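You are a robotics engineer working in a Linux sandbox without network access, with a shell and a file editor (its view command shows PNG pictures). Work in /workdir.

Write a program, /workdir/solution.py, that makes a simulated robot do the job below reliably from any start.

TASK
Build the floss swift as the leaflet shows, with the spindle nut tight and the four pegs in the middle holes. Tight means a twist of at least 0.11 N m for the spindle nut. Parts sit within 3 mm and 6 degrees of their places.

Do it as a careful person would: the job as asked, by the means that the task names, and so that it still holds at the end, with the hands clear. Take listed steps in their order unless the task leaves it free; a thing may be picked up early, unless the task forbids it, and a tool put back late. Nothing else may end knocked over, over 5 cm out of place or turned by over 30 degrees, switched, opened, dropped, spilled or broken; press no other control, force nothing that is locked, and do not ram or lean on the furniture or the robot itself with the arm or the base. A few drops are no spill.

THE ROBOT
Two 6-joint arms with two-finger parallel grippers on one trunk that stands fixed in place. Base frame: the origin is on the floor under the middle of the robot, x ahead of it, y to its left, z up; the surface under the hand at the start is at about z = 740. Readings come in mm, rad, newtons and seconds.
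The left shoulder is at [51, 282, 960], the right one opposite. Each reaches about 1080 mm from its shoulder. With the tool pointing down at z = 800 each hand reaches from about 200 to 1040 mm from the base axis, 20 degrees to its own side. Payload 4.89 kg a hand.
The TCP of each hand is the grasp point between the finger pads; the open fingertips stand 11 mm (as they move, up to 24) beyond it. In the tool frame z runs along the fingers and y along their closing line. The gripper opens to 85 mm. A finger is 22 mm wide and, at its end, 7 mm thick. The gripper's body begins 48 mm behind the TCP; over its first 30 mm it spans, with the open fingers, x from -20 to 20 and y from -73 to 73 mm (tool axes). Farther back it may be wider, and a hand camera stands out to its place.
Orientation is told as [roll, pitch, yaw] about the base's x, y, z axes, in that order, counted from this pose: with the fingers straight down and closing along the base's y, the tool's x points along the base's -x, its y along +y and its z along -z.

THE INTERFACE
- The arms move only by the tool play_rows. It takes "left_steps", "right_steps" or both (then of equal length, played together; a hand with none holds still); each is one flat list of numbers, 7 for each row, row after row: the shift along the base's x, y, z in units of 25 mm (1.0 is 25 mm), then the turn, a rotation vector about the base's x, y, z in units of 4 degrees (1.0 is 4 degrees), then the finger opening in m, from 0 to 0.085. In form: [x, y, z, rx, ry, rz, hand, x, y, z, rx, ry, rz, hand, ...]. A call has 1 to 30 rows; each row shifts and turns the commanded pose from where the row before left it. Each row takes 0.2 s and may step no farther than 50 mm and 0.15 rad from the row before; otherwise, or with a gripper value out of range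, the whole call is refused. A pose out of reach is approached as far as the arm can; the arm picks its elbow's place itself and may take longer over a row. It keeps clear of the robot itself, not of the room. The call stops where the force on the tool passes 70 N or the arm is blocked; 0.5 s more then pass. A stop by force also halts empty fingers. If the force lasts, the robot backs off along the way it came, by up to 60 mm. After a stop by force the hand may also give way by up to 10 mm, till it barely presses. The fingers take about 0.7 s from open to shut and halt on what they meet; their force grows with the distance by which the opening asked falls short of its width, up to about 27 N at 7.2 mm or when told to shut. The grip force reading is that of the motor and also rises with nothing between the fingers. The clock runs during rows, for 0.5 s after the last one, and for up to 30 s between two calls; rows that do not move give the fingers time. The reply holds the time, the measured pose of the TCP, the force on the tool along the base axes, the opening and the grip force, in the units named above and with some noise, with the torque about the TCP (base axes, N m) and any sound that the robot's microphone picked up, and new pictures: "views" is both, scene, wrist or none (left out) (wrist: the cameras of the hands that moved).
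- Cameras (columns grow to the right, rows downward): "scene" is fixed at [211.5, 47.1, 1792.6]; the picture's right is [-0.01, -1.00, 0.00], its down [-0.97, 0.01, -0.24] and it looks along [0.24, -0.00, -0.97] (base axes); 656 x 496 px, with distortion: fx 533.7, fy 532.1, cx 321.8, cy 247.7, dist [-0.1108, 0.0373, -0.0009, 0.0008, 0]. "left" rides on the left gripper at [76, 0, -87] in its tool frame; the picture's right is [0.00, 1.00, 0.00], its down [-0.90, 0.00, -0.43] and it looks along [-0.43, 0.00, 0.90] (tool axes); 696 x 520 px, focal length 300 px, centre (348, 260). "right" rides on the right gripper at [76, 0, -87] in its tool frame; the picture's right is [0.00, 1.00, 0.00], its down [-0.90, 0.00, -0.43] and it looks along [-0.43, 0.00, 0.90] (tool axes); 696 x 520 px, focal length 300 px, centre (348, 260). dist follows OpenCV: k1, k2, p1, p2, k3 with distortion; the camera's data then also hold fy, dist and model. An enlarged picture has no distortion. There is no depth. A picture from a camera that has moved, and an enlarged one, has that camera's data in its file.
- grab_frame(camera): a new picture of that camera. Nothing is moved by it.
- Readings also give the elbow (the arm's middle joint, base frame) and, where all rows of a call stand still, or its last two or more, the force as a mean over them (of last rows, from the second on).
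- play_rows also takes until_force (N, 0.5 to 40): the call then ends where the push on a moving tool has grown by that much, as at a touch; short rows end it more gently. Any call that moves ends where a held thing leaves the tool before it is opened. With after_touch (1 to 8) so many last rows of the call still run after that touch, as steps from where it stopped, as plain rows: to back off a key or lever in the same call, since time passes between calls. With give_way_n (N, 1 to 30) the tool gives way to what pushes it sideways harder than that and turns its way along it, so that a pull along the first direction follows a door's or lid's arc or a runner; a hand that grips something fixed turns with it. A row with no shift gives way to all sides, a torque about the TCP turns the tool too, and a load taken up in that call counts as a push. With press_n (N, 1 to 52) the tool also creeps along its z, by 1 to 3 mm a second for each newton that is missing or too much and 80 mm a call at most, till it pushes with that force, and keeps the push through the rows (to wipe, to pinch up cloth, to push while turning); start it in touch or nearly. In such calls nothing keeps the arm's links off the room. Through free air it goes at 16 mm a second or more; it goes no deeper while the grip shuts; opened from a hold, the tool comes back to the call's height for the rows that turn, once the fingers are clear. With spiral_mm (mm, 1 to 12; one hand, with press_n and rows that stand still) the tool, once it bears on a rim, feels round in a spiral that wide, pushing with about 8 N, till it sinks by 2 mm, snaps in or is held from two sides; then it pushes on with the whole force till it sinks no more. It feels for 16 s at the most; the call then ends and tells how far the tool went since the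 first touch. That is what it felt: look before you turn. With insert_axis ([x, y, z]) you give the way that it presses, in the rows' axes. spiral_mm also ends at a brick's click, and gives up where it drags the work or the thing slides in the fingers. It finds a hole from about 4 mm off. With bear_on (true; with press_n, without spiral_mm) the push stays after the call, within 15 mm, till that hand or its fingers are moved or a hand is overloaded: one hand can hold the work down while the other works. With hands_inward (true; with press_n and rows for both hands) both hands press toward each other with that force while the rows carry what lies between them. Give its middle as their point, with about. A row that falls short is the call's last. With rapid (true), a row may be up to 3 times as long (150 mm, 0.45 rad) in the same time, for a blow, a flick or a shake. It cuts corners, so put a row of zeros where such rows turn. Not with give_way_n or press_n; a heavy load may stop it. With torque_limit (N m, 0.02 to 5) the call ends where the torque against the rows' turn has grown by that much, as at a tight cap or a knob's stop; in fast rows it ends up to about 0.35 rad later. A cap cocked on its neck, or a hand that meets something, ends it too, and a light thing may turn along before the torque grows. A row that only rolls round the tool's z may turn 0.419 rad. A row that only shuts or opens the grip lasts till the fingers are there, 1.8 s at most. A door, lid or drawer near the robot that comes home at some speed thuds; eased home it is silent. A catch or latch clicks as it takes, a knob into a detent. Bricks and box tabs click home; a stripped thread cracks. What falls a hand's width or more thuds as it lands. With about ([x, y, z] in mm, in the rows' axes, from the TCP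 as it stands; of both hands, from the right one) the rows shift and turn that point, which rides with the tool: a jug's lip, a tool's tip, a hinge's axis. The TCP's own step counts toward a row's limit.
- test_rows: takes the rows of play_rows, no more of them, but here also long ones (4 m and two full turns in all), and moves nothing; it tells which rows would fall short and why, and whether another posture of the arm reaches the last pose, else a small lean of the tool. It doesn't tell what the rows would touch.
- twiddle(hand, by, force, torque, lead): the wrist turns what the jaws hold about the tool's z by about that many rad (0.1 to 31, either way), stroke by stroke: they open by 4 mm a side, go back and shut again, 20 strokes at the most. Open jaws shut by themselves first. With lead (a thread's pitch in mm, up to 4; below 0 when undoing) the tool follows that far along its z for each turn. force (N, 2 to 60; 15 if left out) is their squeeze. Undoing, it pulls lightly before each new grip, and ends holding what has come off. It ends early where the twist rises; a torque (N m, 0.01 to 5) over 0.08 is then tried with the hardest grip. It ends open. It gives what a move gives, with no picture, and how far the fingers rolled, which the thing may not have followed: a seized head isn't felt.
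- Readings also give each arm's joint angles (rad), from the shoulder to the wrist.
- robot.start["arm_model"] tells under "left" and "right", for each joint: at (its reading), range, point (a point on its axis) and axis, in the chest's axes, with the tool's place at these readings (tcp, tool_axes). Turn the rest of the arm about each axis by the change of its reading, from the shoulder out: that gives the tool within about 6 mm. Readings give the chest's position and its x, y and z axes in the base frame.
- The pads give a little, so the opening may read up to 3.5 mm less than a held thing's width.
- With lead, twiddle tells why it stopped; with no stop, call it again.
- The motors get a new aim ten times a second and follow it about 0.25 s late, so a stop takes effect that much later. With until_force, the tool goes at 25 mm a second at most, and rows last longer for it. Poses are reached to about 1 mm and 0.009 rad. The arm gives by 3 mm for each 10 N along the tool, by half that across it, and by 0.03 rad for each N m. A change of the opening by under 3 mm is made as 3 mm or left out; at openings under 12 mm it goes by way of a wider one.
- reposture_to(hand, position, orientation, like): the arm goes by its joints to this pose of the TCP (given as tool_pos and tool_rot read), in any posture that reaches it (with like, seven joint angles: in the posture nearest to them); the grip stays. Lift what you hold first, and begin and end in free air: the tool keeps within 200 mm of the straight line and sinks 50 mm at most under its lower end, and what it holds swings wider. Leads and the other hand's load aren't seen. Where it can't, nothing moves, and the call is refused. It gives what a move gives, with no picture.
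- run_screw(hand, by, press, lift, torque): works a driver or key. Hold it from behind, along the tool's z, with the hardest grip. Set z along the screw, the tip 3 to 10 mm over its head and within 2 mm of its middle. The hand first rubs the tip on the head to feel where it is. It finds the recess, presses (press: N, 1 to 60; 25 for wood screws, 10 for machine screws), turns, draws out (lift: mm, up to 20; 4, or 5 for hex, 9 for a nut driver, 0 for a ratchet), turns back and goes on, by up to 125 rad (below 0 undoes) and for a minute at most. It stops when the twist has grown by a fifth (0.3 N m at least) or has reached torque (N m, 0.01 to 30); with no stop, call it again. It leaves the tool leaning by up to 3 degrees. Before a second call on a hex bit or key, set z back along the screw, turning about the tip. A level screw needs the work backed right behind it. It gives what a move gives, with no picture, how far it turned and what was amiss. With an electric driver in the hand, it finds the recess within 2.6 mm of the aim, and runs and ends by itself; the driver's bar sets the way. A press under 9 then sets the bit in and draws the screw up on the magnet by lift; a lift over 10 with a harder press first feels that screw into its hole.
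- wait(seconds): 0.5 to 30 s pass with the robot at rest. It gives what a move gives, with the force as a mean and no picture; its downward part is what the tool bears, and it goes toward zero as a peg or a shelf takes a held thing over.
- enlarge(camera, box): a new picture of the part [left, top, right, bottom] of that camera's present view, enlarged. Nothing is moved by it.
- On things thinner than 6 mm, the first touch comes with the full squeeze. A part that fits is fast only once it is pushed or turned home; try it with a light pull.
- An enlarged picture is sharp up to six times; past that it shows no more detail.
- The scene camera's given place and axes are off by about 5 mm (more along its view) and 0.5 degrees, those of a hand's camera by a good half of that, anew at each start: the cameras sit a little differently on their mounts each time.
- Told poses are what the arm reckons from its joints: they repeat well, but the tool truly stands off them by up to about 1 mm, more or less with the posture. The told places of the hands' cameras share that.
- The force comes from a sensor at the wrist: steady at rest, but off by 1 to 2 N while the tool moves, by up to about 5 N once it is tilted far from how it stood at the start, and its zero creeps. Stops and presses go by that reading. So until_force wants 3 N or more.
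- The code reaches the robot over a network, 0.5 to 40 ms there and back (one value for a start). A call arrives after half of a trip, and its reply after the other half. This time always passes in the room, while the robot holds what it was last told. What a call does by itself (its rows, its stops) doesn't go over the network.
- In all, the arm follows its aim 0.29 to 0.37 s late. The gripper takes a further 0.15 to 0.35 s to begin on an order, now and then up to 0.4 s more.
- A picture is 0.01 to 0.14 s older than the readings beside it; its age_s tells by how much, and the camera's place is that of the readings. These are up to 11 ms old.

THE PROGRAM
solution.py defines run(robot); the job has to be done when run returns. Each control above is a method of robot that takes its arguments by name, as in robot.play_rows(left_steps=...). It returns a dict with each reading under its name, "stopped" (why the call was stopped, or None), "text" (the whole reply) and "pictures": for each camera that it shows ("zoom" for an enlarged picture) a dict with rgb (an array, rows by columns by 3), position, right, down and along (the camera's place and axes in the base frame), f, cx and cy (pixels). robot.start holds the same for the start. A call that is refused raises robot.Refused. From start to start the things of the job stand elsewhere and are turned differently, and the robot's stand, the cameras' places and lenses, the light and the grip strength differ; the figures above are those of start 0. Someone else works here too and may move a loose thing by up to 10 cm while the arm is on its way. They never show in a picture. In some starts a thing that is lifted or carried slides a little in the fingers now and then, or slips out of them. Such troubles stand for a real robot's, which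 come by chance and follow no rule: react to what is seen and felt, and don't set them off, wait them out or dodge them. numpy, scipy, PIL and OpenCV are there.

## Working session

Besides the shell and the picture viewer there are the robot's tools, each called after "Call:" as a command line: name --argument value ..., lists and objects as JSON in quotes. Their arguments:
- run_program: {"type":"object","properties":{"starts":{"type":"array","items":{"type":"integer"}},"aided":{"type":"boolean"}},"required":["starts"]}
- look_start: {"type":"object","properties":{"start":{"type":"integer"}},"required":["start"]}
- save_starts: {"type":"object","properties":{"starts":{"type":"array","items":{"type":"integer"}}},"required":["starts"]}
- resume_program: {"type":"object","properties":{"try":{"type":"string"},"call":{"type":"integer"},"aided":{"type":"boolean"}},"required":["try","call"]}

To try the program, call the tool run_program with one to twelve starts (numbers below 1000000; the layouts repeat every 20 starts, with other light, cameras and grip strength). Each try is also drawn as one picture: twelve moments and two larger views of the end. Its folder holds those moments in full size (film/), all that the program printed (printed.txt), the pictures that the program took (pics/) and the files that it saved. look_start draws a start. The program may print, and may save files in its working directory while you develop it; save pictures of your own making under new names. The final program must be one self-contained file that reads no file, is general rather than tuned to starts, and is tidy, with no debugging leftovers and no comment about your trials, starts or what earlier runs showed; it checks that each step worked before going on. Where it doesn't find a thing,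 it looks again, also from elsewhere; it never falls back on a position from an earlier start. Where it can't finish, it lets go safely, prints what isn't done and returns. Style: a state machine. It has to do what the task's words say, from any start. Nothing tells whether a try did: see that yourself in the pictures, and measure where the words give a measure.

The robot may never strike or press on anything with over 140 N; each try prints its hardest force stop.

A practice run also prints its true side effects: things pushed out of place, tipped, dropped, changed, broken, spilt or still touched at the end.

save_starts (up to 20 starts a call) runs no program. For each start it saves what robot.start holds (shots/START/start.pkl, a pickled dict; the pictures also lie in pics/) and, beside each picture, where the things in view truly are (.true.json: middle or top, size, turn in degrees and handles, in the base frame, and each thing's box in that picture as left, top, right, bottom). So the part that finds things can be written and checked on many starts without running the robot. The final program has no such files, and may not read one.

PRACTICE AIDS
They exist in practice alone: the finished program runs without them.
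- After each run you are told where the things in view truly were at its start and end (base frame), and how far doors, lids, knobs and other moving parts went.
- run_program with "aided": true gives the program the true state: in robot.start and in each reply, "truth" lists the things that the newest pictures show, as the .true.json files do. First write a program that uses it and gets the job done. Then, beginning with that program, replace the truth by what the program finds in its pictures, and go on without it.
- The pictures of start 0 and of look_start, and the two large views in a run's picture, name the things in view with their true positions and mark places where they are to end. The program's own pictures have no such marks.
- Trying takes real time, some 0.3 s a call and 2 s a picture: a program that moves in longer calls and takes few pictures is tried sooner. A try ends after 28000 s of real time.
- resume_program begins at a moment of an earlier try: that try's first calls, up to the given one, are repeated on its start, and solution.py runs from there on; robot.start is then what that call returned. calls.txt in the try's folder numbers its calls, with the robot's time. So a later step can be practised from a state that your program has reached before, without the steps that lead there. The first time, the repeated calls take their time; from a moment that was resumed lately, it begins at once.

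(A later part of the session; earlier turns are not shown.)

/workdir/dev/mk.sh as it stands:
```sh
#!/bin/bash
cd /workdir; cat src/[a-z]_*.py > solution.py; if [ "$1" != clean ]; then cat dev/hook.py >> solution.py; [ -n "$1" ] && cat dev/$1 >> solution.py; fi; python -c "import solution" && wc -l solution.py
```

```bash
cd /workdir; cat src/c_*.py src/d_*.py
```

```text
# ------------------------------------------------------------------------------------ vision

CAMERA_MOUNT = pose((76.2, 0, -86.6), -25.5 * DEGREE * Y) @ pose(turn=90 * DEGREE * Z)
COLOUR_AXES = np.float32([[0.3, 0.5, 0.2], [0.8, 0, -0.8], [-0.4, 0.8, -0.4]])


class View:
    """A picture of a hand's camera, as log brightness, red against blue and green against both."""

    def __init__(self, picture, tool, mount, opening, cast=(0, 0, 0)):
        self.tool, self.camera = tool, tool @ mount
        self.eye = self.camera[:3, 3]
        self.focal, self.centre = picture['f'], np.array([picture['cx'], picture['cy']]) - 0.5
        rgb = picture['rgb'].astype(np.float32) + 16
        self.plain = cv2.transform(rgb, COLOUR_AXES)
        self.image = cv2.transform(np.log(rgb), COLOUR_AXES) - np.float32(cast)
        self.size = np.array(self.image.shape[1::-1])
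        self.hand = gripper(round(opening)).at(tool)

    def project(self, points):
        local = (points - self.eye) @ self.camera[:3, :3]
        return local[..., :2] * (self.focal / np.maximum(local[..., 2:], 1.0)) + self.centre

    def pixel_size(self, points):
        return (points - self.eye) @ self.camera[:3, 2] / self.focal

    def covers(self, points, border=4):
        pixels = self.project(points)
        return ((pixels > border) & (pixels < self.size - 1 - border)).all(-1)

    def read(self, points, image=None):
        pixels = self.project(points).astype(np.float32)
        image = self.image if image is None else image
        return cv2.remap(image, pixels, None, cv2.INTER_LINEAR, borderMode=cv2.BORDER_REPLICATE)

    def cast(self):
        """The colour of the brighter half of the picture, which is taken for grey."""
        pixels = self.image[::4, ::4].reshape(-1, 3)
        return np.median(pixels[pixels[:, 0] > np.median(pixels[:, 0])], 0) * (0, 1, 1)

    def tinted(self, tint, masks):
        """How much each pixel has of a tint, from 0 to 1; none where one of the solids is."""
        bright, red, green = cv2.split(cv2.GaussianBlur(self.image, (0, 0), 0.8))
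        share = {'wood': lambda: ramp(red, 0.08, 0.18) * ramp(green, 0.16, 0.1) * ramp(green, -0.25, -0.15),
                 'brass': lambda: ramp(red, 0.2, 0.4) * ramp(green, 0.07, 0.14),
                 'purple': lambda: ramp(green, -0.12, -0.22),
                 'white': lambda: ramp(bright - np.median(bright), 0, 0.6) * ramp(red, 0.3, 0.15)}[tint]()
        for solid in masks:
            hull = cv2.convexHull(self.project(solid.skin(50.0)).astype(np.int32))
            cv2.fillConvexPoly(share, hull, 0)
        return share


class Trace:
    """The visible edge samples of a shape in one view, in the shape's own frame."""

    def __init__(self, view, shape, at, others, margin):
        samples, edges = shape.outline(carry(inverse(at), view.eye))
        keep = view.covers(carry(at, samples[:, :3]))
        samples, edges = samples[keep], edges[keep]
        points = carry(at, samples[:, :3])
        keep = ~shape.solids.at(at).hide(view.eye, points, -0.12)
        samples, edges, points = samples[keep], edges[keep], points[keep]
        if others is not None and len(points):
            before = points + (4 * margin + 1) * unit(view.eye - points)
            around = (others + view.hand).near(np.r_[points, [view.eye]], margin)
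            keep = ~(around.hide(view.eye, before, margin) | around.hide(view.eye, points, -0.6))
            samples, edges = samples[keep], edges[keep]
        self.view, self.samples, self.edges = view, samples, edges
        self.weights = np.minimum(1, np.sqrt(12 / np.bincount(edges, minlength=1)[edges]))

    def place(self, at):
        """The samples' points, their directions along the edge and those across it."""
        points, along = carry(at, self.samples[:, :3]), self.samples[:, 3:] @ at[:3, :3].T
        return points, along, unit(np.cross(along, points - self.view.eye))

    def scan(self, at, reach):
        """Looks across each edge for steps of colour and keeps their offsets and strengths."""
        self.points, along, self.across = self.place(at)
        self.pixel = self.view.pixel_size(self.points)
        step = np.maximum(0.7 * self.pixel, reach / 14)[:, None]
        offsets = np.arange(-16, 17) * step
        lines = self.points[:, None] + offsets[..., None] * self.across[:, None]
        aside = (along * np.minimum(1.5 * step, 1.2 * self.pixel[:, None] + 0.2))[:, None]
        colour = sum(self.view.read(lines + k * aside, self.view.plain) for k in (-1, 0, 1))
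        change = norm(colour[:, 2:] - colour[:, :-2], axis=2) / colour[:, 8:-8, :1].mean(1)
        before, here, after = change[:, :-2], change[:, 1:-1], change[:, 2:]
        peak = (here >= before) & (here > after)
        bend = np.minimum(before - 2 * here + after, -1e-6)
        self.offsets = offsets[:, 2:-2] + step * np.clip((before - after) / (2 * bend), -1, 1)
        contrast = np.maximum(here - np.quantile(change, 0.3, axis=1)[:, None], 0)
        noise = 0.015 + 1.5 * np.median(change)
        self.strengths = peak * contrast ** 2 / (contrast ** 2 + noise ** 2)
        self.strengths *= 0.6 + 0.4 * contrast / (contrast + 0.3)

    def match(self, at, spread):
        """For each sample: its point, the offset to the likeliest step and the trust in that."""
        points = carry(at, self.samples[:, :3])
        gaps = self.offsets - ((points - self.points) * self.across).sum(1)[:, None]
        spread = np.maximum(spread, 0.8 * self.pixel)[:, None]
        trust = self.strengths * np.exp(-0.5 * (gaps / spread) ** 2)
        rows, best = np.arange(len(points)), trust.argmax(1)
        return points, gaps[rows, best], trust[rows, best]


class Fit:
    """A shape's pose, with the share of its visible edges that the pictures bear out."""

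    def __init__(self, at, quality=0.0, seen=0.0):
        self.at, self.quality, self.seen = at, quality, seen

    @property
    def merit(self):
        return self.quality * self.seen / (self.seen + 15)


def sweep(views, shape, starts, reach, others):
    """Slides each start level to where its edges meet most contrast; gives them best first."""
    grain = max(1.0, reach / 7, min(view.pixel_size(starts[0][:3, 3]) for view in views))
    steps = np.arange(-round(reach / grain), round(reach / grain) + 1) * grain
    shifts = np.stack(np.meshgrid(steps, steps), -1).reshape(-1, 2)
    scores, mass = np.zeros((len(starts), len(shifts))), np.full((len(starts), 1), 10.0)
    for view in views:
        blur = max(0.7 * grain / max(view.pixel_size(starts[0][:3, 3]), 0.02), 0.5)
        image, traces = cv2.GaussianBlur(view.image, (0, 0), min(blur, 12)), {}
        for k, start in enumerate(starts):
            attitude = tuple(np.round(4 * start[:3, :3]).flat)
            if attitude not in traces:
                traces[attitude] = Trace(view, shape, start, others, 1.0)
            trace = traces[attitude]
            if len(trace.samples) < 8:
                continue
            every = 1 + len(trace.samples) // 160
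            points, _, across = (part[::every] for part in trace.place(start))
            pixels = view.project(points)
            moves = np.stack([view.project(points + axis) - pixels for axis in (X, Y)], 1)
            middles = pixels[:, None] + shifts @ moves
            aside = (view.project(points + grain * across) - pixels)[:, None]
            sides = [cv2.remap(image, (middles + way * aside).astype(np.float32), None,
                               cv2.INTER_LINEAR, borderMode=cv2.BORDER_REPLICATE) for way in (-1, 1)]
            change = norm(sides[0] - sides[1], axis=2)
            scores[k] += every * trace.weights[::every] @ (change / (change + 0.15))
            mass[k] += trace.weights.sum()
    scores = scores / mass - 0.01 * (norm(shifts, axis=1) / max(reach, 1)) ** 2
    return [nudged(starts[k], (*shifts[scores[k].argmax()], 0)) for k in np.argsort(-scores.max(1))], grain


def refine(views, shape, start, slack, others, reach=2.0, expected=None, axes=np.eye(3)):
    """Draws a shape's edges onto those in the pictures.

    slack tells how far the pose may stray from the expected one: three shifts in mm and three
    turns in degrees, along the given axes.
    """
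    expected = start if expected is None else expected
    frame = np.kron(np.eye(2), axes)
    stiffness = frame @ np.diag((np.array(slack) * np.repeat([1, DEGREE], 3)) ** -2.0) @ frame.T
    at = start
    for span in (reach, max(reach / 3, 0.6), 0.5):
        traces = [Trace(view, shape, at, others, 0.6 + span / 3) for view in views]
        traces = [trace for trace in traces if len(trace.samples) >= 6]
        if not traces:
            return Fit(at)
        for trace in traces:
            trace.scan(at, span)
        for spread in span * np.array([0.7, 0.5, 0.35, 0.25]):
            stray = np.r_[at[:3, 3] - expected[:3, 3], turn_between(expected, at)]
            normal, pull = stiffness.copy(), -stiffness @ stray
            for trace in traces:
                points, gaps, trust = trace.match(at, spread)
                rows = np.c_[trace.across, np.cross(points - at[:3, 3], trace.across)]
                weights = trust * trace.weights / (0.1 ** 2 + trace.pixel ** 2 + (spread / 2) ** 2)
                normal += rows.T @ (rows * weights[:, None])
                pull += rows.T @ (weights * gaps)
            step = np.linalg.solve(normal, pull)
            at = nudged(at, step[:3], step[3:])
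    seen = sum(trace.weights.sum() for trace in traces)
    borne = sum(trace.weights @ np.minimum(1, trace.match(at, 0.25)[2] / 0.6) for trace in traces)
    return Fit(at, borne / seen, seen)


def match(views, shape, starts, reach, slack, others, tries=3, axes=np.eye(3)):
    """The best fit that is reached from the most promising of some unlike starts."""
    ranked, grain = sweep(views, shape, starts, reach, others)
    chosen = []
    for start in ranked:
        if not any(abs(start[2, 3] - other[2, 3]) < 1 and norm(turn_between(start, other)) < 0.3
                   for other in chosen):
            chosen.append(start)
    fits = [refine(views, shape, start, slack, others, 1.5 * grain + 0.5, axes=axes) for start in chosen[:tries]]
    return max(fits, key=lambda fit: fit.merit)


def calibrate(picture, opening):
    """The camera's true pose on the hand, from where the pads and the palm appear."""
    view, shape, fits = View(picture, np.eye(4), CAMERA_MOUNT, opening), hand_marks(opening), []
    for depth in np.arange(-10, 11, 2.0):
        (start,), _ = sweep([view], shape, [pose(depth * Z)], 7.0, None)
        fits.append(refine([view], shape, start, (4, 4, 5, 0.4, 0.4, 0.4), None, 1.5, np.eye(4)))
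    fit = max(fits, key=lambda fit: fit.merit)
    return Fit(inverse(fit.at) @ CAMERA_MOUNT, fit.quality, fit.seen)


# ----------------------------------------------------------------------------------- finding

CELL = 3.0
LYING_FLAT = (5, 5, 0.5, 0.03, 0.03, 3)


class Thing:
    """A shape at a pose."""

    def __init__(self, shape, at):
        self.shape, self.at = shape, at

    @property
    def place(self):
        return self.at[:3, 3]

    @property
    def solids(self):
        return self.shape.solids.at(self.at)

    @property
    def points(self):
        return carry(self.at, self.shape.points)


def solids_of(things):
    return sum((thing.solids for thing in things), Solids())


def yawed(sides, step, offsets):
    return [[pose(turn=(yaw + offset) * DEGREE * Z) @ side for offset in offsets for side in sides]
            for yaw in range(0, 180, step)]


@lru_cache(maxsize=None)
def postures(shape, lying):
    """The ways in which a shape may stand or lie, in groups that look alike from above."""
    if shape is PEG:
        return yawed([pose(turn=way * 90 * DEGREE * Y) for way in (-1, 1)], 15, (0, -5, 5)) if lying else [[pose()]]
    if lying:
        return []
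    if shape.is_round:
        tilted = [pose(turn=tilt * DEGREE * level(way * DEGREE))
                  for tilt, step in ((22, 45), (50, 30), (90, 20)) for way in range(0, 360, step)]
        return [[pose()] + tilted + [OVER] * (shape is NUT)]
    return yawed({BOARD: [pose(), AROUND], SPINDLE_FOOT: [pose()]}.get(shape, [pose(), OVER]), 5, (0, -1.7, 1.7))


def rest_height(shape, at):
    """How high a shape's origin lies above what bears it; a standing peg rests on its shoulder."""
    height = -(shape.points @ at[2, :3]).min()
    if shape is BOARD:
        return height + 9
    return height - PEG_STEM if shape is PEG and at[2, 2] > 0.9 else height


@lru_cache(maxsize=None)
def stencils(shape, lying, group):
    """Level cuts through a shape: each one's height, and weights for its inside and its rim."""
    at = postures(shape, lying)[group][0]
    points, cuts = carry(at, shape.points), []
    xs, ys = (CELL * np.arange(-n, n + 1) for n in (np.abs(points[:, :2]).max(0) / CELL).astype(int) + 4)
    for height in (-20, 0, 20) if np.ptp(points[:, 2]) > 50 else (0,):
        grid = np.stack(np.meshgrid(xs, ys, height), -1).reshape(-1, 3)
        gap = shape.bulk.at(at).distances(grid).min(0).reshape(len(ys), len(xs))
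        inside, rim = gap < 0, (gap > 4) & (gap < 10)
        cuts.append((height, np.float32(inside / inside.sum() - rim / rim.sum())))
    return cuts


def spots(view, shape, known, area, count):
    """The places where a view's colours look most like the shape, with postures and scores."""
    share = view.tinted(shape.tint, sum((thing.shape.bulk.at(thing.at) for thing in known
                                         if thing.shape.tint == shape.tint), Solids()))
    reach = 1.25 * (view.eye[2] - TABLE_TOP)
    span = np.arange(-reach, reach, CELL)
    grid = np.stack(np.meshgrid(view.eye[0] + span, view.eye[1] + span, 0), -1)[:, :, 0]
    inside = area.distances(grid.reshape(-1, 3) + TABLE_TOP * Z).reshape(grid.shape[:2]) <= 0

    @lru_cache(maxsize=None)
    def ground(z):
        return view.read(grid + z * Z, share) * view.covers(grid + z * Z, 0)

    for lying in (False, True):
        groups = postures(shape, lying)
        heights = [round(TABLE_TOP + 9 - carry(turns[0], shape.points)[:, 2].min()) for turns in groups]
        scores = np.array([np.mean([cv2.filter2D(ground(height + rise), -1, weights)
                                    for rise, weights in stencils(shape, lying, group)], 0)
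                           for group, height in enumerate(heights)] + [0 * ground(TABLE_TOP)])
        score = scores.max(0) * inside
        for _ in range(count):
            row, column = np.unravel_index(score.argmax(), score.shape)
            if score[row, column] < (0.1 if shape.tint == 'white' else 0.4):
                break
            group = scores[:, row, column].argmax()
            place = grid[row, column] + heights[group] * Z
            yield place, groups[group], score[row, column]
            outline = carry(pose(place) @ groups[group][0], shape.points)[:, :2] - grid[0, 0, :2]
            outline = cv2.convexHull(np.int32(outline / CELL))
            cv2.fillConvexPoly(score, outline, 0)
            cv2.polylines(score, [outline], True, 0, 4)


def resting(eye, place, shape, turns, ground):
    """The poses along a line of sight in which the shape would be borne by the ground."""
    starts = []
    for top in np.unique(np.round(ground.tops())):
        poses = [nudged(turn, eye + (place - eye) * (top + rest_height(shape, turn) - eye[2]) / (place[2] - eye[2]))
                 for turn in turns]
        sole = carry(poses[0], shape.points) * (1, 1, 0) + top * Z
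        below, above = ((ground.near(sole, 6).distances(sole + rise * Z) < 0).any(0).mean() for rise in (-3, 4))
        if below > above + 0.05 and above < 0.2:
            starts += poses
    return starts


def search(views, wanted, known, area):
    """Looks for the wanted shapes in an area, among the known things; gives those that it finds."""
    found = []
    for shape in dict.fromkeys(wanted):
        things, fits, missing = known + found, [], wanted.count(shape)
        others = solids_of(things)
        slack = (5, 5, 3, 8, 8, 1) if shape.is_round else LYING_FLAT
        for view in views:
            for place, turns, score in spots(view, shape, things, area, missing + 2):
                starts = resting(view.eye, place, shape, turns, others + TABLE)
                if starts:
                    fit = match([view], shape, starts, 9.0, slack, others)
                    if fit.merit > (0.6 if shape.tint in ('wood', 'white') else 0.45):
                        fits.append((fit.merit + 0.6 * score, fit))
        for _, fit in sorted(fits, key=lambda pair: -pair[0]):
            if missing and solids_of(found).clearance(carry(fit.at, 0.6 * shape.points)) > -2:
                found.append(Thing(shape, fit.at))
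                missing -= 1
    return found
```

```bash
cd /workdir; cat src/e_*.py src/f_*.py; cat dev/lib.py; dev/mk.sh
```

```text
# ------------------------------------------------------------------------------------- hands

DOWN = pose(turn=np.pi * Y)
WIDE_OPEN = 85.0
ROLL_LIMIT = 2.75                   # of the last joint, to either side
BRISK, CARRYING, CREEPING = 45.0, 18.0, 3.0         # mm a row
TOUCH = 4.0                         # N


class Setback(Exception):
    """Something did not go as it should."""


def attitude(place, yaw, pitch=0.0):
    """A tool pose with the fingers down; a positive pitch raises the camera's side."""
    return pose(place, yaw * Z) @ DOWN @ pose(turn=pitch * Y)


def yaw_of(tool):
    return heading(levelled(tool) @ DOWN)


class Hand:
    """One arm with its gripper and camera. load is what it holds, posed in the tool frame."""

    def __init__(self, robot, name):
        self.robot, self.name, self.side = robot, name, 1 if name == 'left' else -1
        self.mount, self.cast, self.load = CAMERA_MOUNT, np.zeros(3), None
        self.note(robot.start)
        self.aim, self.grip = self.tool, WIDE_OPEN

    def note(self, reply):
        place, angles, self.opening, self.force, self.torque = (
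            reply[f'{self.name}_{key}']
            for key in ('tool_pos', 'tool_rot', 'opening', 'wrist_force', 'wrist_torque'))
        self.tool = pose(place, Rotation.from_euler('xyz', angles).as_rotvec()) @ DOWN

    @property
    def held(self):
        """The load where it now is."""
        return Thing(self.load.shape, self.tool @ self.load.at)

    def bearing(self, place):
        """The way in which the arm stretches out to a place."""
        x, y = place[0] - 60, place[1] - self.side * 420
        return np.arctan2(y, x) + self.side * np.arcsin(132 / max(np.hypot(x, y), 140))

    def roll(self, tool):
        return wrap(yaw_of(tool) - self.bearing(tool[:3, 3]))

    def wrist(self, tool):
        """The middle of the joint at the end of the forearm."""
        across = level(self.bearing(tool[:3, 3]) + np.pi / 2)
        return carry(tool, -242 * Z) + 100 * unit(np.cross(across, tool[:3, 2]))

    def path(self, first, last, pace, spin=0.14):
        """Poses along a straight line, with the wrist rolling the way that its joint allows."""
        rolls = np.array([self.roll(first), self.roll(last)])
        tilts = np.array([swing(-Z, tool[:3, 2]) for tool in (first, last)])
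        places = np.array([first[:3, 3], last[:3, 3]])
        yaws = rolls + [self.bearing(place) for place in places]
        turn = abs(yaws[1] - yaws[0]) * 1.03 + norm(tilts[1] - tilts[0])
        count = int(max(norm(places[1] - places[0]) / pace, turn / spin)) + 1
        shares = [np.array([1 - share, share]) for share in np.arange(1, count + 1) / count]
        return [pose(share @ places, share @ tilts) @ attitude((0, 0, 0), share @ yaws) for share in shares]

    def rows(self, poses):
        rows = [[*(last[:3, 3] - first[:3, 3]) / 25, *turn_between(first, last) / (4 * DEGREE), self.grip / 1000]
                for first, last in zip([self.aim] + poses, poses)]
        return {f'{self.name}_steps': np.round(rows, 6).ravel().tolist()}

    def reaches(self, tool):
        poses = self.path(self.aim, tool, 80.0, 0.4)
        return 'every row is in reach' in self.robot.test_rows(**self.rows(poses))['text']

    def play(self, poses, **limits):
        """Goes through the poses; gives False if one of the limits ended that early."""
        for first in range(0, len(poses), 30):
            part = poses[first:first + 30]
            reply = self.robot.play_rows(**self.rows(part), **limits)
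            self.note(reply)
            if not reply['stopped']:
                self.aim = part[-1]
                continue
            if 'measured one' in reply['text']:
                self.aim = self.tool
            else:
                start, way = self.aim[:3, 3], unit(part[-1][:3, 3] - self.aim[:3, 3])
                self.aim = nudged(self.aim, way * (way @ (self.tool[:3, 3] - start)))
            if 'asked' not in reply['stopped']:
                raise Setback(reply['stopped'])
            return False
        return True

    def move(self, *goals, pace=None):
        """Goes from goal to goal through free air, and comes to rest."""
        poses = [self.aim]
        for goal in goals:
            if not np.allclose(goal, poses[-1], atol=1e-3):
                poses += self.path(poses[-1], goal, pace or (CARRYING if self.load else BRISK)) + [goal]
        self.play(poses[1:] + poses[-1:])

    def feel(self, goal, force=TOUCH):
        """Creeps toward a goal until something is touched; gives how far above it that was."""
        self.play(self.path(self.aim, goal, CREEPING), until_force=force)
        return self.tool[2, 3] - goal[2, 3]

    def set_fingers(self, opening):
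        self.grip = min(opening, WIDE_OPEN)
        self.play([self.aim])

    def let_go(self, opening):
        self.load = None
        self.set_fingers(opening)

    def look(self, points=None):
        """A new view, enlarged round the given points."""
        if points is None:
            picture = self.robot.grab_frame(camera=self.name)['pictures'][self.name]
        else:
            picture = self.enlarge(points)
        return View(picture, self.tool, self.mount, self.opening, self.cast)

    def enlarge(self, points):
        whole = self.robot.start['pictures'][self.name]
        size = np.array(whole['rgb'].shape[1::-1])
        local = carry(inverse(self.tool @ self.mount), points)
        pixels = whole['f'] * local[:, :2] / np.maximum(local[:, 2:], 1) + (whole['cx'], whole['cy'])
        pixels = np.clip(pixels, 0, size)
        half = size / 2 * np.clip(((np.ptp(pixels, axis=0) + 40) / size).max(), 1 / 6, 0.98)
        middle = np.clip((pixels.min(0) + pixels.max(0)) / 2, half, size - half)
        corners = np.r_[middle - half, middle + half].round(2).tolist()
        return self.robot.enlarge(camera=self.name, box=corners)['pictures']['zoom']

    def calibrate(self):
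        """Learns the camera's place and colour cast; gives whether the fingers were made out."""
        marks = np.concatenate(hand_marks(self.opening).edges)[:, :3]
        fit = calibrate(self.enlarge(carry(self.tool, marks)), self.opening)
        if fit.quality > 0.8:
            self.mount = fit.at
        self.cast = self.cast + self.look().cast()
        return fit.quality > 0.8


# ---------------------------------------------------------------------------------- planning

Choice = namedtuple('Choice', 'cost tool opening width')
AMPLE = 5.0                         # mm of room that are as good as any more
YAWS = np.arange(-180, 180, 15) * DEGREE


def room_for(hand, choice, obstacles, thing=Solids()):
    """The room that a hand has at a choice's pose and on its way straight down to it."""
    opened, shut = (carry(choice.tool, hand_points(round(gap))) for gap in (choice.opening, choice.width))
    if (abs(hand.roll(choice.tool)) > ROLL_LIMIT or obstacles.clearance(hand.wrist(choice.tool)[None], 70) < 70
            or obstacles.clearance(shut, 1.0) < 0.5):
        return 0.0
    around = (obstacles + thing).near(opened, 45)
    if around.clearance(opened, 1.0) < 0.5:
        return 0.0
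    return min(around.clearance(opened + rise * Z, AMPLE) for rise in (AMPLE, 15, 28, 45))


def best_choice(hand, choices, obstacles, thing=Solids()):
    """The cheapest choice that leaves the hand room, if there is one."""
    best, worth = None, -np.inf
    for choice in sorted(choices, key=lambda choice: choice.cost):
        if AMPLE - choice.cost <= worth:
            break
        room = room_for(hand, choice, obstacles, thing)
        if room > 1 and room - choice.cost > worth and hand.reaches(choice.tool):
            best, worth = choice, room - choice.cost
    return best


def awkwardness(tool):
    """Grows as the camera turns away from the robot and as the tool leans."""
    return abs(yaw_of(tool)) / 2 + lean(tool)


def bar_holds(bar, distances):
    """Ways to take a bar across its width, with the camera over its middle."""
    up = np.sign(bar.at[2, 2])
    for rank, distance in enumerate(distances):
        for way in (-1, 1):
            turn = np.diag([-way, way * up, -up, 1])
            depths = bar.shape.height / 2 - np.array([2.5, 6.5, 9.5])
            yield 3 * rank, bar.at @ pose(way * distance * X) @ turn, bar.shape.width, depths


def round_holds(thing):
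    """Ways to take a round thing across its axis, leaning the hand toward the top of it."""
    shape, axis = thing.shape, thing.at[:3, 2]
    is_level = lean(thing.at) < 8 * DEGREE
    middle, width, depths = {HUB: (0, HUB.width, (7, 2)), WASHER: (0, WASHER.width, (3.5, 1.7)),
                             NUT: (2, NUT.width, (5.5, 3.5, 1))}.get(shape, (30, PEG.width, (14,)))
    if shape is PEG and lean(thing.at) > 30 * DEGREE:
        middle, width, depths = 6, 14.9, (5, 3, 1.5)
    for yaw in YAWS if is_level else np.arctan2(axis[1], axis[0]) + np.array([0, np.pi]):
        tilt = np.arctan2(-axis @ level(yaw), axis[2])
        aligned = 0 if is_level else np.clip(-wrap(tilt, np.pi), -30 * DEGREE, 50 * DEGREE)
        pitches = [0] if is_level and (axis[2] > 0 or shape in (HUB, WASHER)) else \
            [aligned, *np.array([-30, -22, -10, 0, 20, 40]) * DEGREE]
        for pitch in pitches:
            askew = wrap(tilt + pitch, np.pi if shape in (HUB, WASHER) else 2 * np.pi)
            cost = 4 * abs(askew) + 6 * (askew < -32 * DEGREE) + 6 * (askew > 63 * DEGREE)
            yield cost, attitude(carry(thing.at, middle * Z), yaw, pitch), width, depths


def grasps(holds):
    """Each hold at several depths, and with the fingers wide or close by the thing."""
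    for cost, middle, width, depths in holds:
        for rank, depth in enumerate(depths):
            for extra, spare, aside in ((0, 22, 0), (1, 11, 0), (1, 14, 5.3), (1, 14, -5.3)):
                tool = middle @ pose((0, aside, depth - fingertip(width)))
                yield Choice(cost + awkwardness(tool) + 1.5 * rank + extra, tool, width + spare, width)


def placings(hand, seat, width, radial=None):
    """Ways to bring a hand's load to a seat; radial is a line along which the fingers should open."""
    shape = hand.load.shape
    turns = [pose(turn=yaw * Z) for yaw in YAWS] if shape.is_round else [pose(), AROUND]
    if shape in (HUB, WASHER):
        turns += [turn @ OVER for turn in turns]
    for turn in turns:
        tool = seat @ turn @ inverse(hand.load.at)
        cost = awkwardness(tool) + norm(turn_between(hand.aim, tool)) / 2 - 3 * tool[2, 0]
        if radial is not None and lean(tool) < 15 * DEGREE:
            cost += 6 * abs(radial @ tool[:3, 0])
        if -tool[2, 2] > np.cos((25 if shape is NUT else 66) * DEGREE):
            yield Choice(cost, tool, width + 13, width)


def body_points(hand):
    """Points on a hand and its load, in the tool frame."""
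    points = hand_points(round(max(hand.opening, hand.grip)))
    return np.r_[points, hand.load.points] if hand.load else points


def is_clear(hand, tools, obstacles, margin):
    points = body_points(hand)
    return all(obstacles.clearance(carry(tool, points), margin) >= margin for tool in tools)


def route(hand, goal, obstacles):
    """Up, across and down to a goal, no higher than it takes to pass over everything."""
    ends = hand.aim, goal
    lowest = [carry(end, body_points(hand))[:, 2].min() for end in ends]
    for height in TABLE_TOP + np.arange(48, 400, 12):
        first, last = (raised(end, max(0, height - low)) for end, low in zip(ends, lowest))
        if is_clear(hand, [first] + hand.path(first, last, 25.0, 0.2), obstacles, 10):
            return first, last, goal
    raise Setback('there is no free way')


def viewpoint(hand, tool, marks, obstacles):
    """The pose moved aside just so far that neither hand nor load hides the marks."""
    blind = gripper(round(hand.opening)) + hand.load.solids
    for distance in (16, 26, 38, 50):
        for angle in np.array([180, 135, 225, 90, 270, 0]) * DEGREE:
            aside = nudged(tool, distance * level(yaw_of(tool) + np.pi + angle))
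            eye = carry(aside, hand.mount[:3, 3])
            if not blind.at(aside).hide(eye, marks, 1.5).any() and is_clear(hand, [aside], obstacles, 5):
                return aside
    return raised(tool, 25)


import sys,glob,pickle,time,json,os
import numpy as np, cv2
np.set_printoptions(precision=2,suppress=True,linewidth=200)
src=''.join(open(f).read() for f in sorted(glob.glob('/workdir/src/[a-z]_*.py')))
open('/workdir/dev/sol.py','w').write(src)
sys.path.insert(0,'/workdir/dev')
import sol
from sol import *
R0=np.diag([-1.,1,-1,1])
def toolpose(s,h):
    m=np.eye(4); m[:3,:3]=Rotation.from_euler('xyz',s[h+'_tool_rot']).as_matrix(); m=m@R0; m[:3,3]=s[h+'_tool_pos']; return m
def load(f):
    D=pickle.load(open(f,'rb')); s=D['state']; p=list(D['reply']['pictures'].values())[0]
    h=min(('left','right'),key=lambda h:abs(np.linalg.norm(np.array(p['position'])-s[h+'_tool_pos'])-115))
    return p,toolpose(s,h),s[h+'_opening'],h,D['reply'].get('truth')
def one(pat): return sorted(glob.glob(pat))[0]
def view_of(f,mounts=None):
    p,t,o,h,tr=load(f); v=View(p,t,mounts[h] if mounts else CAMERA_MOUNT,o); v.rgb=p['rgb']; v.h=h; v.truth=tr; return v
def canvas(v,s=2): return cv2.resize(v.rgb,None,fx=s,fy=s,interpolation=cv2.INTER_CUBIC)
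def draw(im,v,shape,at,others=Solids(),s=2,col=None):
    t=Trace(v,shape,at,others,0.8)
    if len(t.samples)<1: return im
    t.scan(at,0.5); P,g,tr=t.match(at,0.25)
    for q,w in zip(v.project(P),tr):
        cv2.circle(im,tuple(np.round(((q+.5)*s-.5)*16).astype(int)),20,col or ((0,255,0) if w>.3 else (255,0,0)),-1,cv2.LINE_AA,4)
    return im
def save(ims,cols=2,scale=1.0,out='/workdir/pics/m.png'):
    if scale!=1: ims=[cv2.resize(i,None,fx=scale,fy=scale,interpolation=cv2.INTER_AREA) for i in ims]
    h=max(i.shape[0] for i in ims); w=max(i.shape[1] for i in ims); cols=min(cols,len(ims))
    W=np.zeros((h*((len(ims)+cols-1)//cols),w*cols,3),np.uint8)
    for k,i in enumerate(ims): W[k//cols*h:k//cols*h+i.shape[0],k%cols*w:k%cols*w+i.shape[1]]=i
    cv2.imwrite(out,W[...,::-1])
def six(m): return np.r_[m[:3,3],np.degrees(Rotation.from_matrix(m[:3,:3]).as_rotvec())]
RUNS=sorted(glob.glob('/workdir/runs/01[34]_start1*'))
1525 solution.py
```

Call:
run_program --starts '[0,1,6,9]' --aided true

```text
start 0: the program ran to its end; ended at 195 s after 138 calls; force stops 0; side effects: swift washer1 is still touched; picture: runs/019_start0/film.png
truly, at the start (base frame, mm): cross foot middle [495.0, 295.0, 758.0], turned 0.0 degrees; wooden hub middle [538.0, -267.0, 764.0], turned -32.0 degrees; nylon washer middle [490.0, -175.0, 760.0], turned -90.0 degrees; nylon washer middle [570.0, -175.0, 760.0], turned -90.0 degrees; swift arm middle [503.0, 365.0, 757.0], turned 0.0 degrees; swift arm middle [503.0, 430.0, 757.0], turned 0.0 degrees; swift peg middle [405.0, -95.0, 790.0], turned -90.0 degrees; swift peg middle [465.0, -95.0, 790.0], turned -90.0 degrees; swift peg middle [525.0, -95.0, 790.0], turned -90.0 degrees; swift peg middle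 [585.0, -95.0, 790.0], turned -90.0 degrees; spindle nut middle [391.0, -141.0, 756.0], turned -129.0 degrees; teal t-shirt middle [915.0, -456.0, 768.0], its own corners (two of the hem, then the upper outer ends) [[852.0, -438.0, 742.0], [881.0, -525.0, 742.0], [911.0, -552.0, 741.0], [871.0, -374.0, 741.0]], the middle of its top edge [1015.0, -477.0, 742.0], 20% lying open; spindle foot middle [500.0, 100.0, 791.0], turned -90.0 degrees; floss swift board middle [495.0, 100.0, 752.0], turned -90.0 degrees; swift leaflet middle [819.0, 166.0, 873.0], turned -85.0 degrees; folded teal t-shirt middle [540.0, -625.0, 771.0], turned -89.0 degrees
truly, at the end (base frame, mm): cross foot middle [502.0, 100.0, 758.0], turned 0.0 degrees; wooden hub middle [502.0, 99.0, 782.0], turned -32.0 degrees; nylon washer middle [460.0, -120.0, 1000.0], turned -90.0 degrees; nylon washer middle [570.0, -175.0, 760.0], turned -90.0 degrees; swift arm middle [503.0, 365.0, 757.0], turned 0.0 degrees; swift arm middle [503.0, 430.0, 757.0], turned 0.0 degrees; swift peg middle [405.0, -95.0, 790.0], turned -90.0 degrees; swift peg middle [465.0, -95.0, 790.0], turned -90.0 degrees; swift peg middle [525.0, -95.0, 790.0], turned -90.0 degrees; swift peg middle [585.0, -95.0, 790.0], turned -90.0 degrees; spindle nut middle [391.0, -141.0, 756.0], turned -129.0 degrees; spindle foot middle [502.0, 99.0, 791.0], turned -90.0 degrees; floss swift board middle [495.0, 100.0, 752.0], turned -90.0 degrees
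lower washer: the part is held askew
lower washer: the part is held askew
lower washer: the part is held askew
lower washer: the part is held askew
lower washer: the part is held askew
lower washer: the part is held askew
lower washer: the part is held askew
lower washer: the part is held askew
Not done: lower washer, lower arm, upper arm, upper washer, spindle nut, first peg, second peg, third peg, fourth peg

start 1: the program ran to its end; ended at 311 s after 204 calls; force stops 0; side effects: swift foot is still touched; picture: runs/019_start1/film.png
truly, at the start (base frame, mm): cross foot middle [495.0, 245.0, 758.0], turned 0.0 degrees; wooden hub middle [466.0, -316.0, 764.0], turned -82.0 degrees; nylon washer middle [490.0, -225.0, 760.0], turned -90.0 degrees; nylon washer middle [570.0, -225.0, 760.0], turned -90.0 degrees; swift arm middle [503.0, 315.0, 757.0], turned 0.0 degrees; swift arm middle [503.0, 380.0, 757.0], turned 0.0 degrees; swift peg middle [405.0, -145.0, 790.0], turned -90.0 degrees; swift peg middle [465.0, -145.0, 790.0], turned -90.0 degrees; swift peg middle [525.0, -145.0, 790.0], turned -90.0 degrees; swift peg middle [585.0, -145.0, 790.0], turned -90.0 degrees; spindle nut middle [391.0, -345.0, 747.0], turned 63.0 degrees; spindle foot middle [500.0, 50.0, 791.0], turned -90.0 degrees; floss swift board middle [495.0, 50.0, 752.0], turned -90.0 degrees; swift leaflet middle [815.0, 101.0, 873.0], turned -76.0 degrees; folded teal t-shirt middle [540.0, -674.0, 771.0], turned -89.0 degrees; folded teal t-shirt middle [550.0, -670.0, 750.0], turned -91.0 degrees
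truly, at the end (base frame, mm): cross foot middle [505.0, 48.0, 900.0], turned 0.0 degrees; wooden hub middle [466.0, -316.0, 764.0], turned -82.0 degrees; nylon washer middle [490.0, -225.0, 760.0], turned -90.0 degrees; nylon washer middle [570.0, -225.0, 760.0], turned -90.0 degrees; swift arm middle [503.0, 315.0, 757.0], turned 0.0 degrees; swift arm middle [503.0, 380.0, 757.0], turned 0.0 degrees; swift peg middle [405.0, -145.0, 790.0], turned -90.0 degrees; swift peg middle [465.0, -145.0, 790.0], turned -90.0 degrees; swift peg middle [525.0, -145.0, 790.0], turned -90.0 degrees; swift peg middle [585.0, -145.0, 790.0], turned -90.0 degrees; spindle nut middle [391.0, -345.0, 747.0], turned 63.0 degrees; spindle foot middle [502.0, 50.0, 791.0], turned -90.0 degrees; floss swift board middle [495.0, 50.0, 752.0], turned -90.0 degrees; swift leaflet middle [815.0, 101.0, 873.0], turned -76.0 degrees; folded teal t-shirt middle [540.0, -674.0, 771.0], turned -89.0 degrees; folded teal t-shirt middle [550.0, -670.0, 750.0], turned -91.0 degrees
cross foot: stopped in row 5 (left hand): the held thing left the tool; the commanded pose is now the measured one
cross foot: the part did not go down the spindle
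cross foot: the part did not go down the spindle
cross foot: the part did not go down the spindle
cross foot: the part did not go down the spindle
cross foot: the part did not go down the spindle
cross foot: the part did not go down the spindle
cross foot: the part did not go down the spindle
Not done: cross foot, hub, lower washer, lower arm, upper arm, upper washer, spindle nut, first peg, second peg, third peg, fourth peg

start 6: the program ran to its end; ended at 219 s after 146 calls; force stops 0; side effects: swift washer1 is still touched; picture: runs/019_start6/film.png
truly, at the start (base frame, mm): cross foot middle [545.0, 145.0, 758.0], turned 0.0 degrees; wooden hub middle [501.0, -386.0, 764.0], turned -48.0 degrees; nylon washer middle [540.0, -325.0, 760.0], turned -90.0 degrees; nylon washer middle [620.0, -325.0, 760.0], turned -90.0 degrees; swift arm middle [553.0, 215.0, 757.0], turned 0.0 degrees; swift arm middle [553.0, 280.0, 757.0], turned 0.0 degrees; swift peg middle [455.0, -245.0, 790.0], turned -90.0 degrees; swift peg middle [515.0, -245.0, 790.0], turned -90.0 degrees; swift peg middle [575.0, -245.0, 790.0], turned -90.0 degrees; swift peg middle [635.0, -245.0, 790.0], turned -90.0 degrees; spindle nut middle [414.0, -441.0, 747.0], turned 166.0 degrees; spindle foot middle [550.0, -50.0, 791.0], turned -90.0 degrees; floss swift board middle [545.0, -50.0, 752.0], turned -90.0 degrees; folded teal t-shirt middle [590.0, -774.0, 771.0], turned -89.0 degrees
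truly, at the end (base frame, mm): cross foot middle [550.0, -50.0, 758.0], turned -180.0 degrees; wooden hub middle [550.0, -50.0, 782.0], turned -48.0 degrees; nylon washer middle [510.0, -271.0, 1001.0], turned -90.0 degrees; nylon washer middle [620.0, -325.0, 760.0], turned -90.0 degrees; swift arm middle [553.0, 215.0, 757.0], turned 0.0 degrees; swift arm middle [553.0, 280.0, 757.0], turned 0.0 degrees; swift peg middle [455.0, -245.0, 790.0], turned -90.0 degrees; swift peg middle [515.0, -245.0, 790.0], turned -90.0 degrees; swift peg middle [575.0, -245.0, 790.0], turned -90.0 degrees; swift peg middle [635.0, -245.0, 790.0], turned -90.0 degrees; spindle nut middle [414.0, -441.0, 747.0], turned 166.0 degrees; spindle foot middle [550.0, -50.0, 791.0], turned -90.0 degrees; floss swift board middle [545.0, -50.0, 752.0], turned -90.0 degrees
cross foot: the cross foot is not where it was expected
lower washer: the part is held askew
lower washer: the part is held askew
lower washer: the part is held askew
lower washer: the part is held askew
lower washer: the part is held askew
lower washer: the part is held askew
lower washer: the part is held askew
lower washer: the part is held askew
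Not done: lower washer, lower arm, upper arm, upper washer, spindle nut, first peg, second peg, third peg, fourth peg

start 9: the program ran to its end; ended at 199 s after 135 calls; force stops 0; side effects: swift washer1 is still touched; picture: runs/019_start9/film.png
truly, at the start (base frame, mm): cross foot middle [445.0, 245.0, 758.0], turned 0.0 degrees; wooden hub middle [594.0, -231.0, 764.0], turned -92.0 degrees; nylon washer middle [440.0, -225.0, 760.0], turned -90.0 degrees; nylon washer middle [520.0, -225.0, 760.0], turned -90.0 degrees; swift arm middle [453.0, 315.0, 757.0], turned 0.0 degrees; swift arm middle [453.0, 380.0, 757.0], turned 0.0 degrees; swift peg middle [355.0, -145.0, 790.0], turned -90.0 degrees; swift peg middle [415.0, -145.0, 790.0], turned -90.0 degrees; swift peg middle [475.0, -145.0, 790.0], turned -90.0 degrees; swift peg middle [535.0, -145.0, 790.0], turned -90.0 degrees; spindle nut middle [373.0, -296.0, 756.0], turned 141.0 degrees; teal t-shirt middle [865.0, -506.0, 768.0], its own corners (two of the hem, then the upper outer ends) [[802.0, -487.0, 742.0], [831.0, -575.0, 742.0], [861.0, -602.0, 741.0], [821.0, -423.0, 741.0]], the middle of its top edge [965.0, -527.0, 742.0], 20% lying open; spindle foot middle [450.0, 50.0, 791.0], turned -90.0 degrees; swift leaflet middle [765.0, 90.0, 873.0], turned -98.0 degrees; floss swift board middle [445.0, 50.0, 752.0], turned -90.0 degrees; folded teal t-shirt middle [490.0, -674.0, 771.0], turned -89.0 degrees
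truly, at the end (base frame, mm): cross foot middle [451.0, 49.0, 758.0], turned 0.0 degrees; wooden hub middle [450.0, 50.0, 782.0], turned -92.0 degrees; nylon washer middle [409.0, -169.0, 999.0], turned -90.0 degrees; nylon washer middle [520.0, -225.0, 760.0], turned -90.0 degrees; swift arm middle [453.0, 315.0, 757.0], turned 0.0 degrees; swift arm middle [453.0, 380.0, 757.0], turned 0.0 degrees; swift peg middle [355.0, -145.0, 790.0], turned -90.0 degrees; swift peg middle [415.0, -145.0, 790.0], turned -90.0 degrees; swift peg middle [475.0, -145.0, 790.0], turned -90.0 degrees; swift peg middle [535.0, -145.0, 790.0], turned -90.0 degrees; spindle nut middle [373.0, -296.0, 756.0], turned 141.0 degrees; spindle foot middle [450.0, 49.0, 791.0], turned -90.0 degrees; floss swift board middle [445.0, 50.0, 752.0], turned -90.0 degrees
lower washer: the part is held askew
lower washer: the part is held askew
lower washer: the part is held askew
lower washer: the part is held askew
lower washer: the part is held askew
lower washer: the part is held askew
lower washer: the part is held askew
lower washer: the part is held askew
Not done: lower washer, lower arm, upper arm, upper washer, spindle nut, first peg, second peg, third peg, fourth peg
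```

```bash
cd /workdir; ls runs | tail -5; head -120 runs/019_start0/log.txt | cut -c1-200 | tail -75
```

```text
018_start0
019_start0
019_start1
019_start6
019_start9
   c40 t57.3 r n4 [538.6 -267.3 817.8] [0.0 0.0 0.0] F [0.6 0.0 0.2] Tz 0.00 o 62.3 g 0.1 
      m7 hub v [38, 41] merit 0.86 seen 203 [538.4 -267.0 764.4] tilt [0.1 -0.2] up yaw 0.0 d [0.0 -0.1 -0.2] err [0.4 0.0 0.4] 0.67s
      choice ('cost 0.0 room 5.0', '[538.4 -267.0 779.9]', 'yaw 0 pitch 0 open 61') 0.02s
PICK (hub) c42 t57 wall 84
   c43 t59.3 r n3 [538.8 -267.1 809.6] [0.0 0.0 0.0] F [-0.3 0.0 1.0] Tz 0.01 o 61.9 g 0.0 
   c44 t62.2 r n11 [538.8 -267.2 780.1] [0.0 0.0 0.0] F [0.2 -1.1 0.5] Tz 0.01 o 61.9 g 0.0 until_force 
   c45 t64.4 r n1 [538.8 -267.3 780.1] [0.0 0.0 0.0] F [0.4 -1.4 1.0] Tz 0.00 o 39.2 g 26.6 
   c46 t66.2 r n6 [538.9 -267.1 804.8] [0.0 0.0 0.0] F [0.1 -0.8 -0.8] Tz -0.01 o 39.2 g 26.9 
ALIGN (hub) c46 t66 wall 96
      choice ('cost -0.0 room 5.0', '[501.0 99.9 797.7]', 'yaw 0 pitch 0 open 52') 0.03s
   c48 t72.6 r n28 [528.0 99.6 875.0] [0.0 0.0 0.0] F [-0.1 -0.6 -0.6] Tz -0.01 o 39.2 g 27.1 
      m8 hub v [49] merit 0.78 seen 87 [527.2 99.6 859.5] tilt [-0.1 -0.2] up yaw 0.0 d [-0.4 -0.0 0.2] err [0.2 -0.4 0.5] 0.08s
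      m9 spindle foot v [49, 50] merit 0.92 seen 376 [501.3 99.8 757.3] tilt [-0.0 -0.0] up yaw 90.0 d [0.7 -0.1 -0.1] err [1.3 -0.2 -0.7] 0.14s
      choice ('cost -0.0 room 5.0', '[502.1 99.8 797.5]', 'yaw 0 pitch 0 open 52') 0.02s
   c52 t75.0 r n7 [503.0 100.0 865.7] [0.0 0.0 0.0] F [0.6 0.1 -0.3] Tz 0.00 o 39.2 g 27.3 
THREAD (hub) c52 t75 wall 109
   c53 t76.7 r n23 [503.2 100.1 855.4] [0.0 0.0 0.0] F [0.5 -0.6 1.0] Tz 0.01 o 39.2 g 26.4 until_force STOP stopped in row 6 (right hand): the force on the tool changed by as muc
   c54 t78.4 r n5 [504.0 100.1 857.2] [0.0 0.0 0.0] F [-1.5 -0.3 0.0] Tz -0.02 o 39.2 g 27.0 
   c55 t79.5 r n20 [503.5 100.3 855.6] [0.0 0.0 0.0] F [-1.1 -0.5 0.6] Tz 0.00 o 39.2 g 26.7 until_force STOP stopped in row 3 (right hand): the force on the tool changed by as muc
   c56 t81.2 r n5 [502.3 100.3 857.0] [0.0 0.0 0.0] F [0.0 -0.2 -0.2] Tz -0.02 o 39.2 g 26.6 
   c57 t82.4 r n21 [502.6 100.2 854.4] [0.0 0.0 0.0] F [1.3 0.1 -0.7] Tz -0.01 o 39.2 g 26.6 until_force STOP stopped in row 3 (right hand): the force on the tool changed by as muc
   c58 t84.1 r n5 [503.1 101.0 856.3] [0.0 0.0 0.0] F [0.0 -0.5 -0.3] Tz -0.03 o 39.2 g 26.4 
   c59 t85.2 r n20 [503.0 100.9 854.6] [0.0 0.0 0.0] F [-0.6 0.0 0.3] Tz -0.01 o 39.2 g 26.5 until_force STOP stopped in row 3 (right hand): the force on the tool changed by as muc
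   c60 t86.9 r n5 [502.9 100.0 857.2] [0.0 0.0 0.0] F [0.2 -0.3 -0.6] Tz -0.02 o 39.2 g 26.5 
   c61 t91.8 r n20 [503.0 99.4 798.2] [0.0 0.0 0.0] F [0.4 0.1 0.9] Tz -0.01 o 39.2 g 26.4 until_force STOP stopped in row 20 (right hand): the force on the tool changed by as mu
RELEASE (hub) c61 t92 wall 154
   c62 t93.1 r n1 [503.0 99.4 798.2] [0.0 0.0 0.0] F [0.3 0.1 0.7] Tz 0.00 o 52.6 g 0.0 
   c63 t95.0 r n6 [503.0 99.4 868.3] [0.0 0.0 0.0] F [0.4 -0.6 -0.1] Tz -0.02 o 52.6 g 0.2 
      m10 hub v [64] merit 0.84 seen 96 [502.4 99.4 783.0] tilt [-0.0 -0.2] up yaw 90.1 d [1.1 -0.4 1.8] err [0.4 0.4 1.0] 0.05s
CHOOSE (lower washer) c64 t95 wall 159
APPROACH (lower washer) c64 t95 wall 159
   c65 t97.3 r n8 [533.2 -130.1 882.0] [0.0 0.0 0.0] F [-0.2 0.2 -0.8] Tz -0.03 o 52.6 g 0.1 
      m11 washer v [66] merit 0.83 seen 79 [490.7 -175.1 760.6] tilt [0.0 -0.2] up yaw -0.0 d [-1.2 0.2 1.2] err [0.7 -0.1 0.6] 0.61s
      choice ('cost 0.0 room 5.0', '[490.7 -175.1 780.6]', 'yaw 0 pitch 0 open 52') 0.06s
   c68 t99.5 r n4 [492.1 -175.1 819.2] [0.0 0.0 0.0] F [0.7 0.4 0.4] Tz -0.01 o 52.6 g 0.1 
      m12 washer v [66, 69] merit 0.91 seen 158 [490.7 -175.1 760.4] tilt [0.3 -0.4] up yaw 0.0 d [-0.0 0.0 -0.2] err [0.7 -0.1 0.4] 1.65s
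      choice ('cost 0.0 room 5.0', '[490.7 -175.1 780.4]', 'yaw 0 pitch 0 open 52') 0.05s
PICK (lower washer) c70 t100 wall 167
   c71 t102.6 r n3 [492.0 -174.8 810.6] [0.0 0.0 0.0] F [0.0 -0.9 0.2] Tz 0.00 o 52.6 g 0.0 
   c72 t105.5 r n11 [492.5 -174.9 781.2] [0.0 0.0 0.0] F [0.2 -0.2 -0.4] Tz 0.01 o 52.6 g 0.1 until_force 
   c73 t106.9 r n1 [492.5 -174.9 781.2] [0.0 0.0 0.0] F [0.4 -0.1 0.1] Tz 0.01 o 29.9 g 27.5 
   c74 t108.8 r n6 [492.1 -174.9 806.1] [0.0 0.0 0.0] F [-0.3 0.0 0.0] Tz -0.02 o 29.9 g 27.1 
ALIGN (lower washer) c74 t109 wall 177
      choice None 0.04s
SET_DOWN (lower washer) c74 t109 wall 177
SETBACK the part is held askew
RECOVER (lower washer) c74 t109 wall 177
   c75 t109.9 r n2 [492.1 -174.9 806.0] [0.0 0.0 0.0] F [-0.5 0.0 0.0] Tz -0.02 o 29.9 g 27.0 
   c76 t112.4 r n9 [491.9 -174.9 913.8] [0.0 0.0 0.0] F [0.0 0.3 0.0] Tz -0.02 o 29.9 g 26.9 
SURVEY (lower washer) c76 t112 wall 182
   c77 t113.9 l n1 [415.5 529.9 1040.2] [0.1 0.0 0.1] F [-0.3 0.3 0.2] Tz -0.01 o 85.3 g 0.1 
   c78 t116.0 l n7 [460.2 319.5 1020.0] [0.1 0.1 0.1] F [-0.7 0.0 -0.1] Tz 0.00 o 85.3 g 0.0 
   c79 t116.8 r n1 [491.9 -174.8 913.6] [0.0 0.0 0.0] F [0.0 -0.1 -0.3] Tz -0.02 o 29.9 g 26.6 
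   c80 t119.3 r n9 [461.9 -120.2 1020.1] [0.0 0.0 0.0] F [-0.1 0.1 -1.0] Tz -0.01 o 29.9 g 26.8 
      m13 spindle foot v [81, 82] merit 0.83 seen 454 [503.0 99.5 758.3] tilt [-0.0 -0.0] up yaw 90.1 d [1.7 -0.3 1.0] err [1.0 0.5 0.3] 0.12s
      search v [81, 82] 8 2.5s arm[503 430 757]179 arm[503 365 757]0 washer[572 -175 759]3 spindle n[392 -141 756]4 peg[466 -95 792]0 peg[406 -95 794]0 peg[528 -94 789]3 peg[595 -114 772]85
CHOOSE (lower washer) c82 t119 wall 193
   c83 t124.0 l n7 [415.0 529.8 1040.3] [0.1 0.0 0.0] F [-0.3 -0.3 0.0] Tz 0.00 o 85.3 g 0.0 
ALIGN (lower washer) c83 t124 wall 198
      choice None 0.02s
SET_DOWN (lower washer) c83 t124 wall 198
SETBACK the part is held askew
RECOVER (lower washer) c83 t124 wall 198
   c84 t125.1 r n2 [462.0 -120.2 1020.1] [0.0 0.0 0.0] F [0.0 -0.6 -0.8] Tz -0.02 o 29.9 g 27.0 
   c85 t126.0 r n1 [462.0 -120.1 1020.1] [0.0 0.0 0.0] F [-0.1 -0.3 -1.0] Tz -0.02 o 29.9 g 27.2 
SURVEY (lower washer) c85 t126 wall 200
   c86 t126.9 l n1 [415.1 529.7 1040.3] [0.1 0.0 0.1] F [-0.2 0.0 -0.1] Tz 0.00 o 85.3 g 0.1 
   c87 t128.9 l n7 [460.3 319.6 1019.9] [0.1 0.1 0.1] F [-0.5 0.8 0.2] Tz 0.01 o 85.3 g 0.1 
   c88 t129.8 r n1 [462.0 -120.2 1020.0] [0.0 0.0 0.0] F [0.0 -0.1 -0.8] Tz -0.02 o 29.9 g 27.0 
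   c89 t130.7 r n1 [462.0 -120.2 1020.0] [0.0 0.0 0.0] F [-0.1 -0.5 -1.0] Tz -0.01 o 29.9 g 26.6 
      m14 spindle foot v [90, 91] merit 0.84 seen 454 [503.1 99.6 758.5] tilt [-0.0 -0.0] up yaw 90.1 d [0.0 0.1 0.2] err [1.1 0.6 0.5] 0.14s
      search v [90, 91] 8 2.4s arm[503 430 757]179 arm[503 365 757]0 washer[572 -175 759]4 spindle n[392 -141 756]4 peg[466 -95 792]0 peg[406 -95 794]0 peg[528 -94 790]3 peg[587 -95 791]1
CHOOSE (lower washer) c91 t131 wall 210
   c92 t135.4 l n7 [415.0 530.2 1040.2] [0.1 0.0 0.1] F [-0.2 -0.5 0.1] Tz 0.00 o 85.3 g 0.1 
ALIGN (lower washer) c92 t135 wall 215
```

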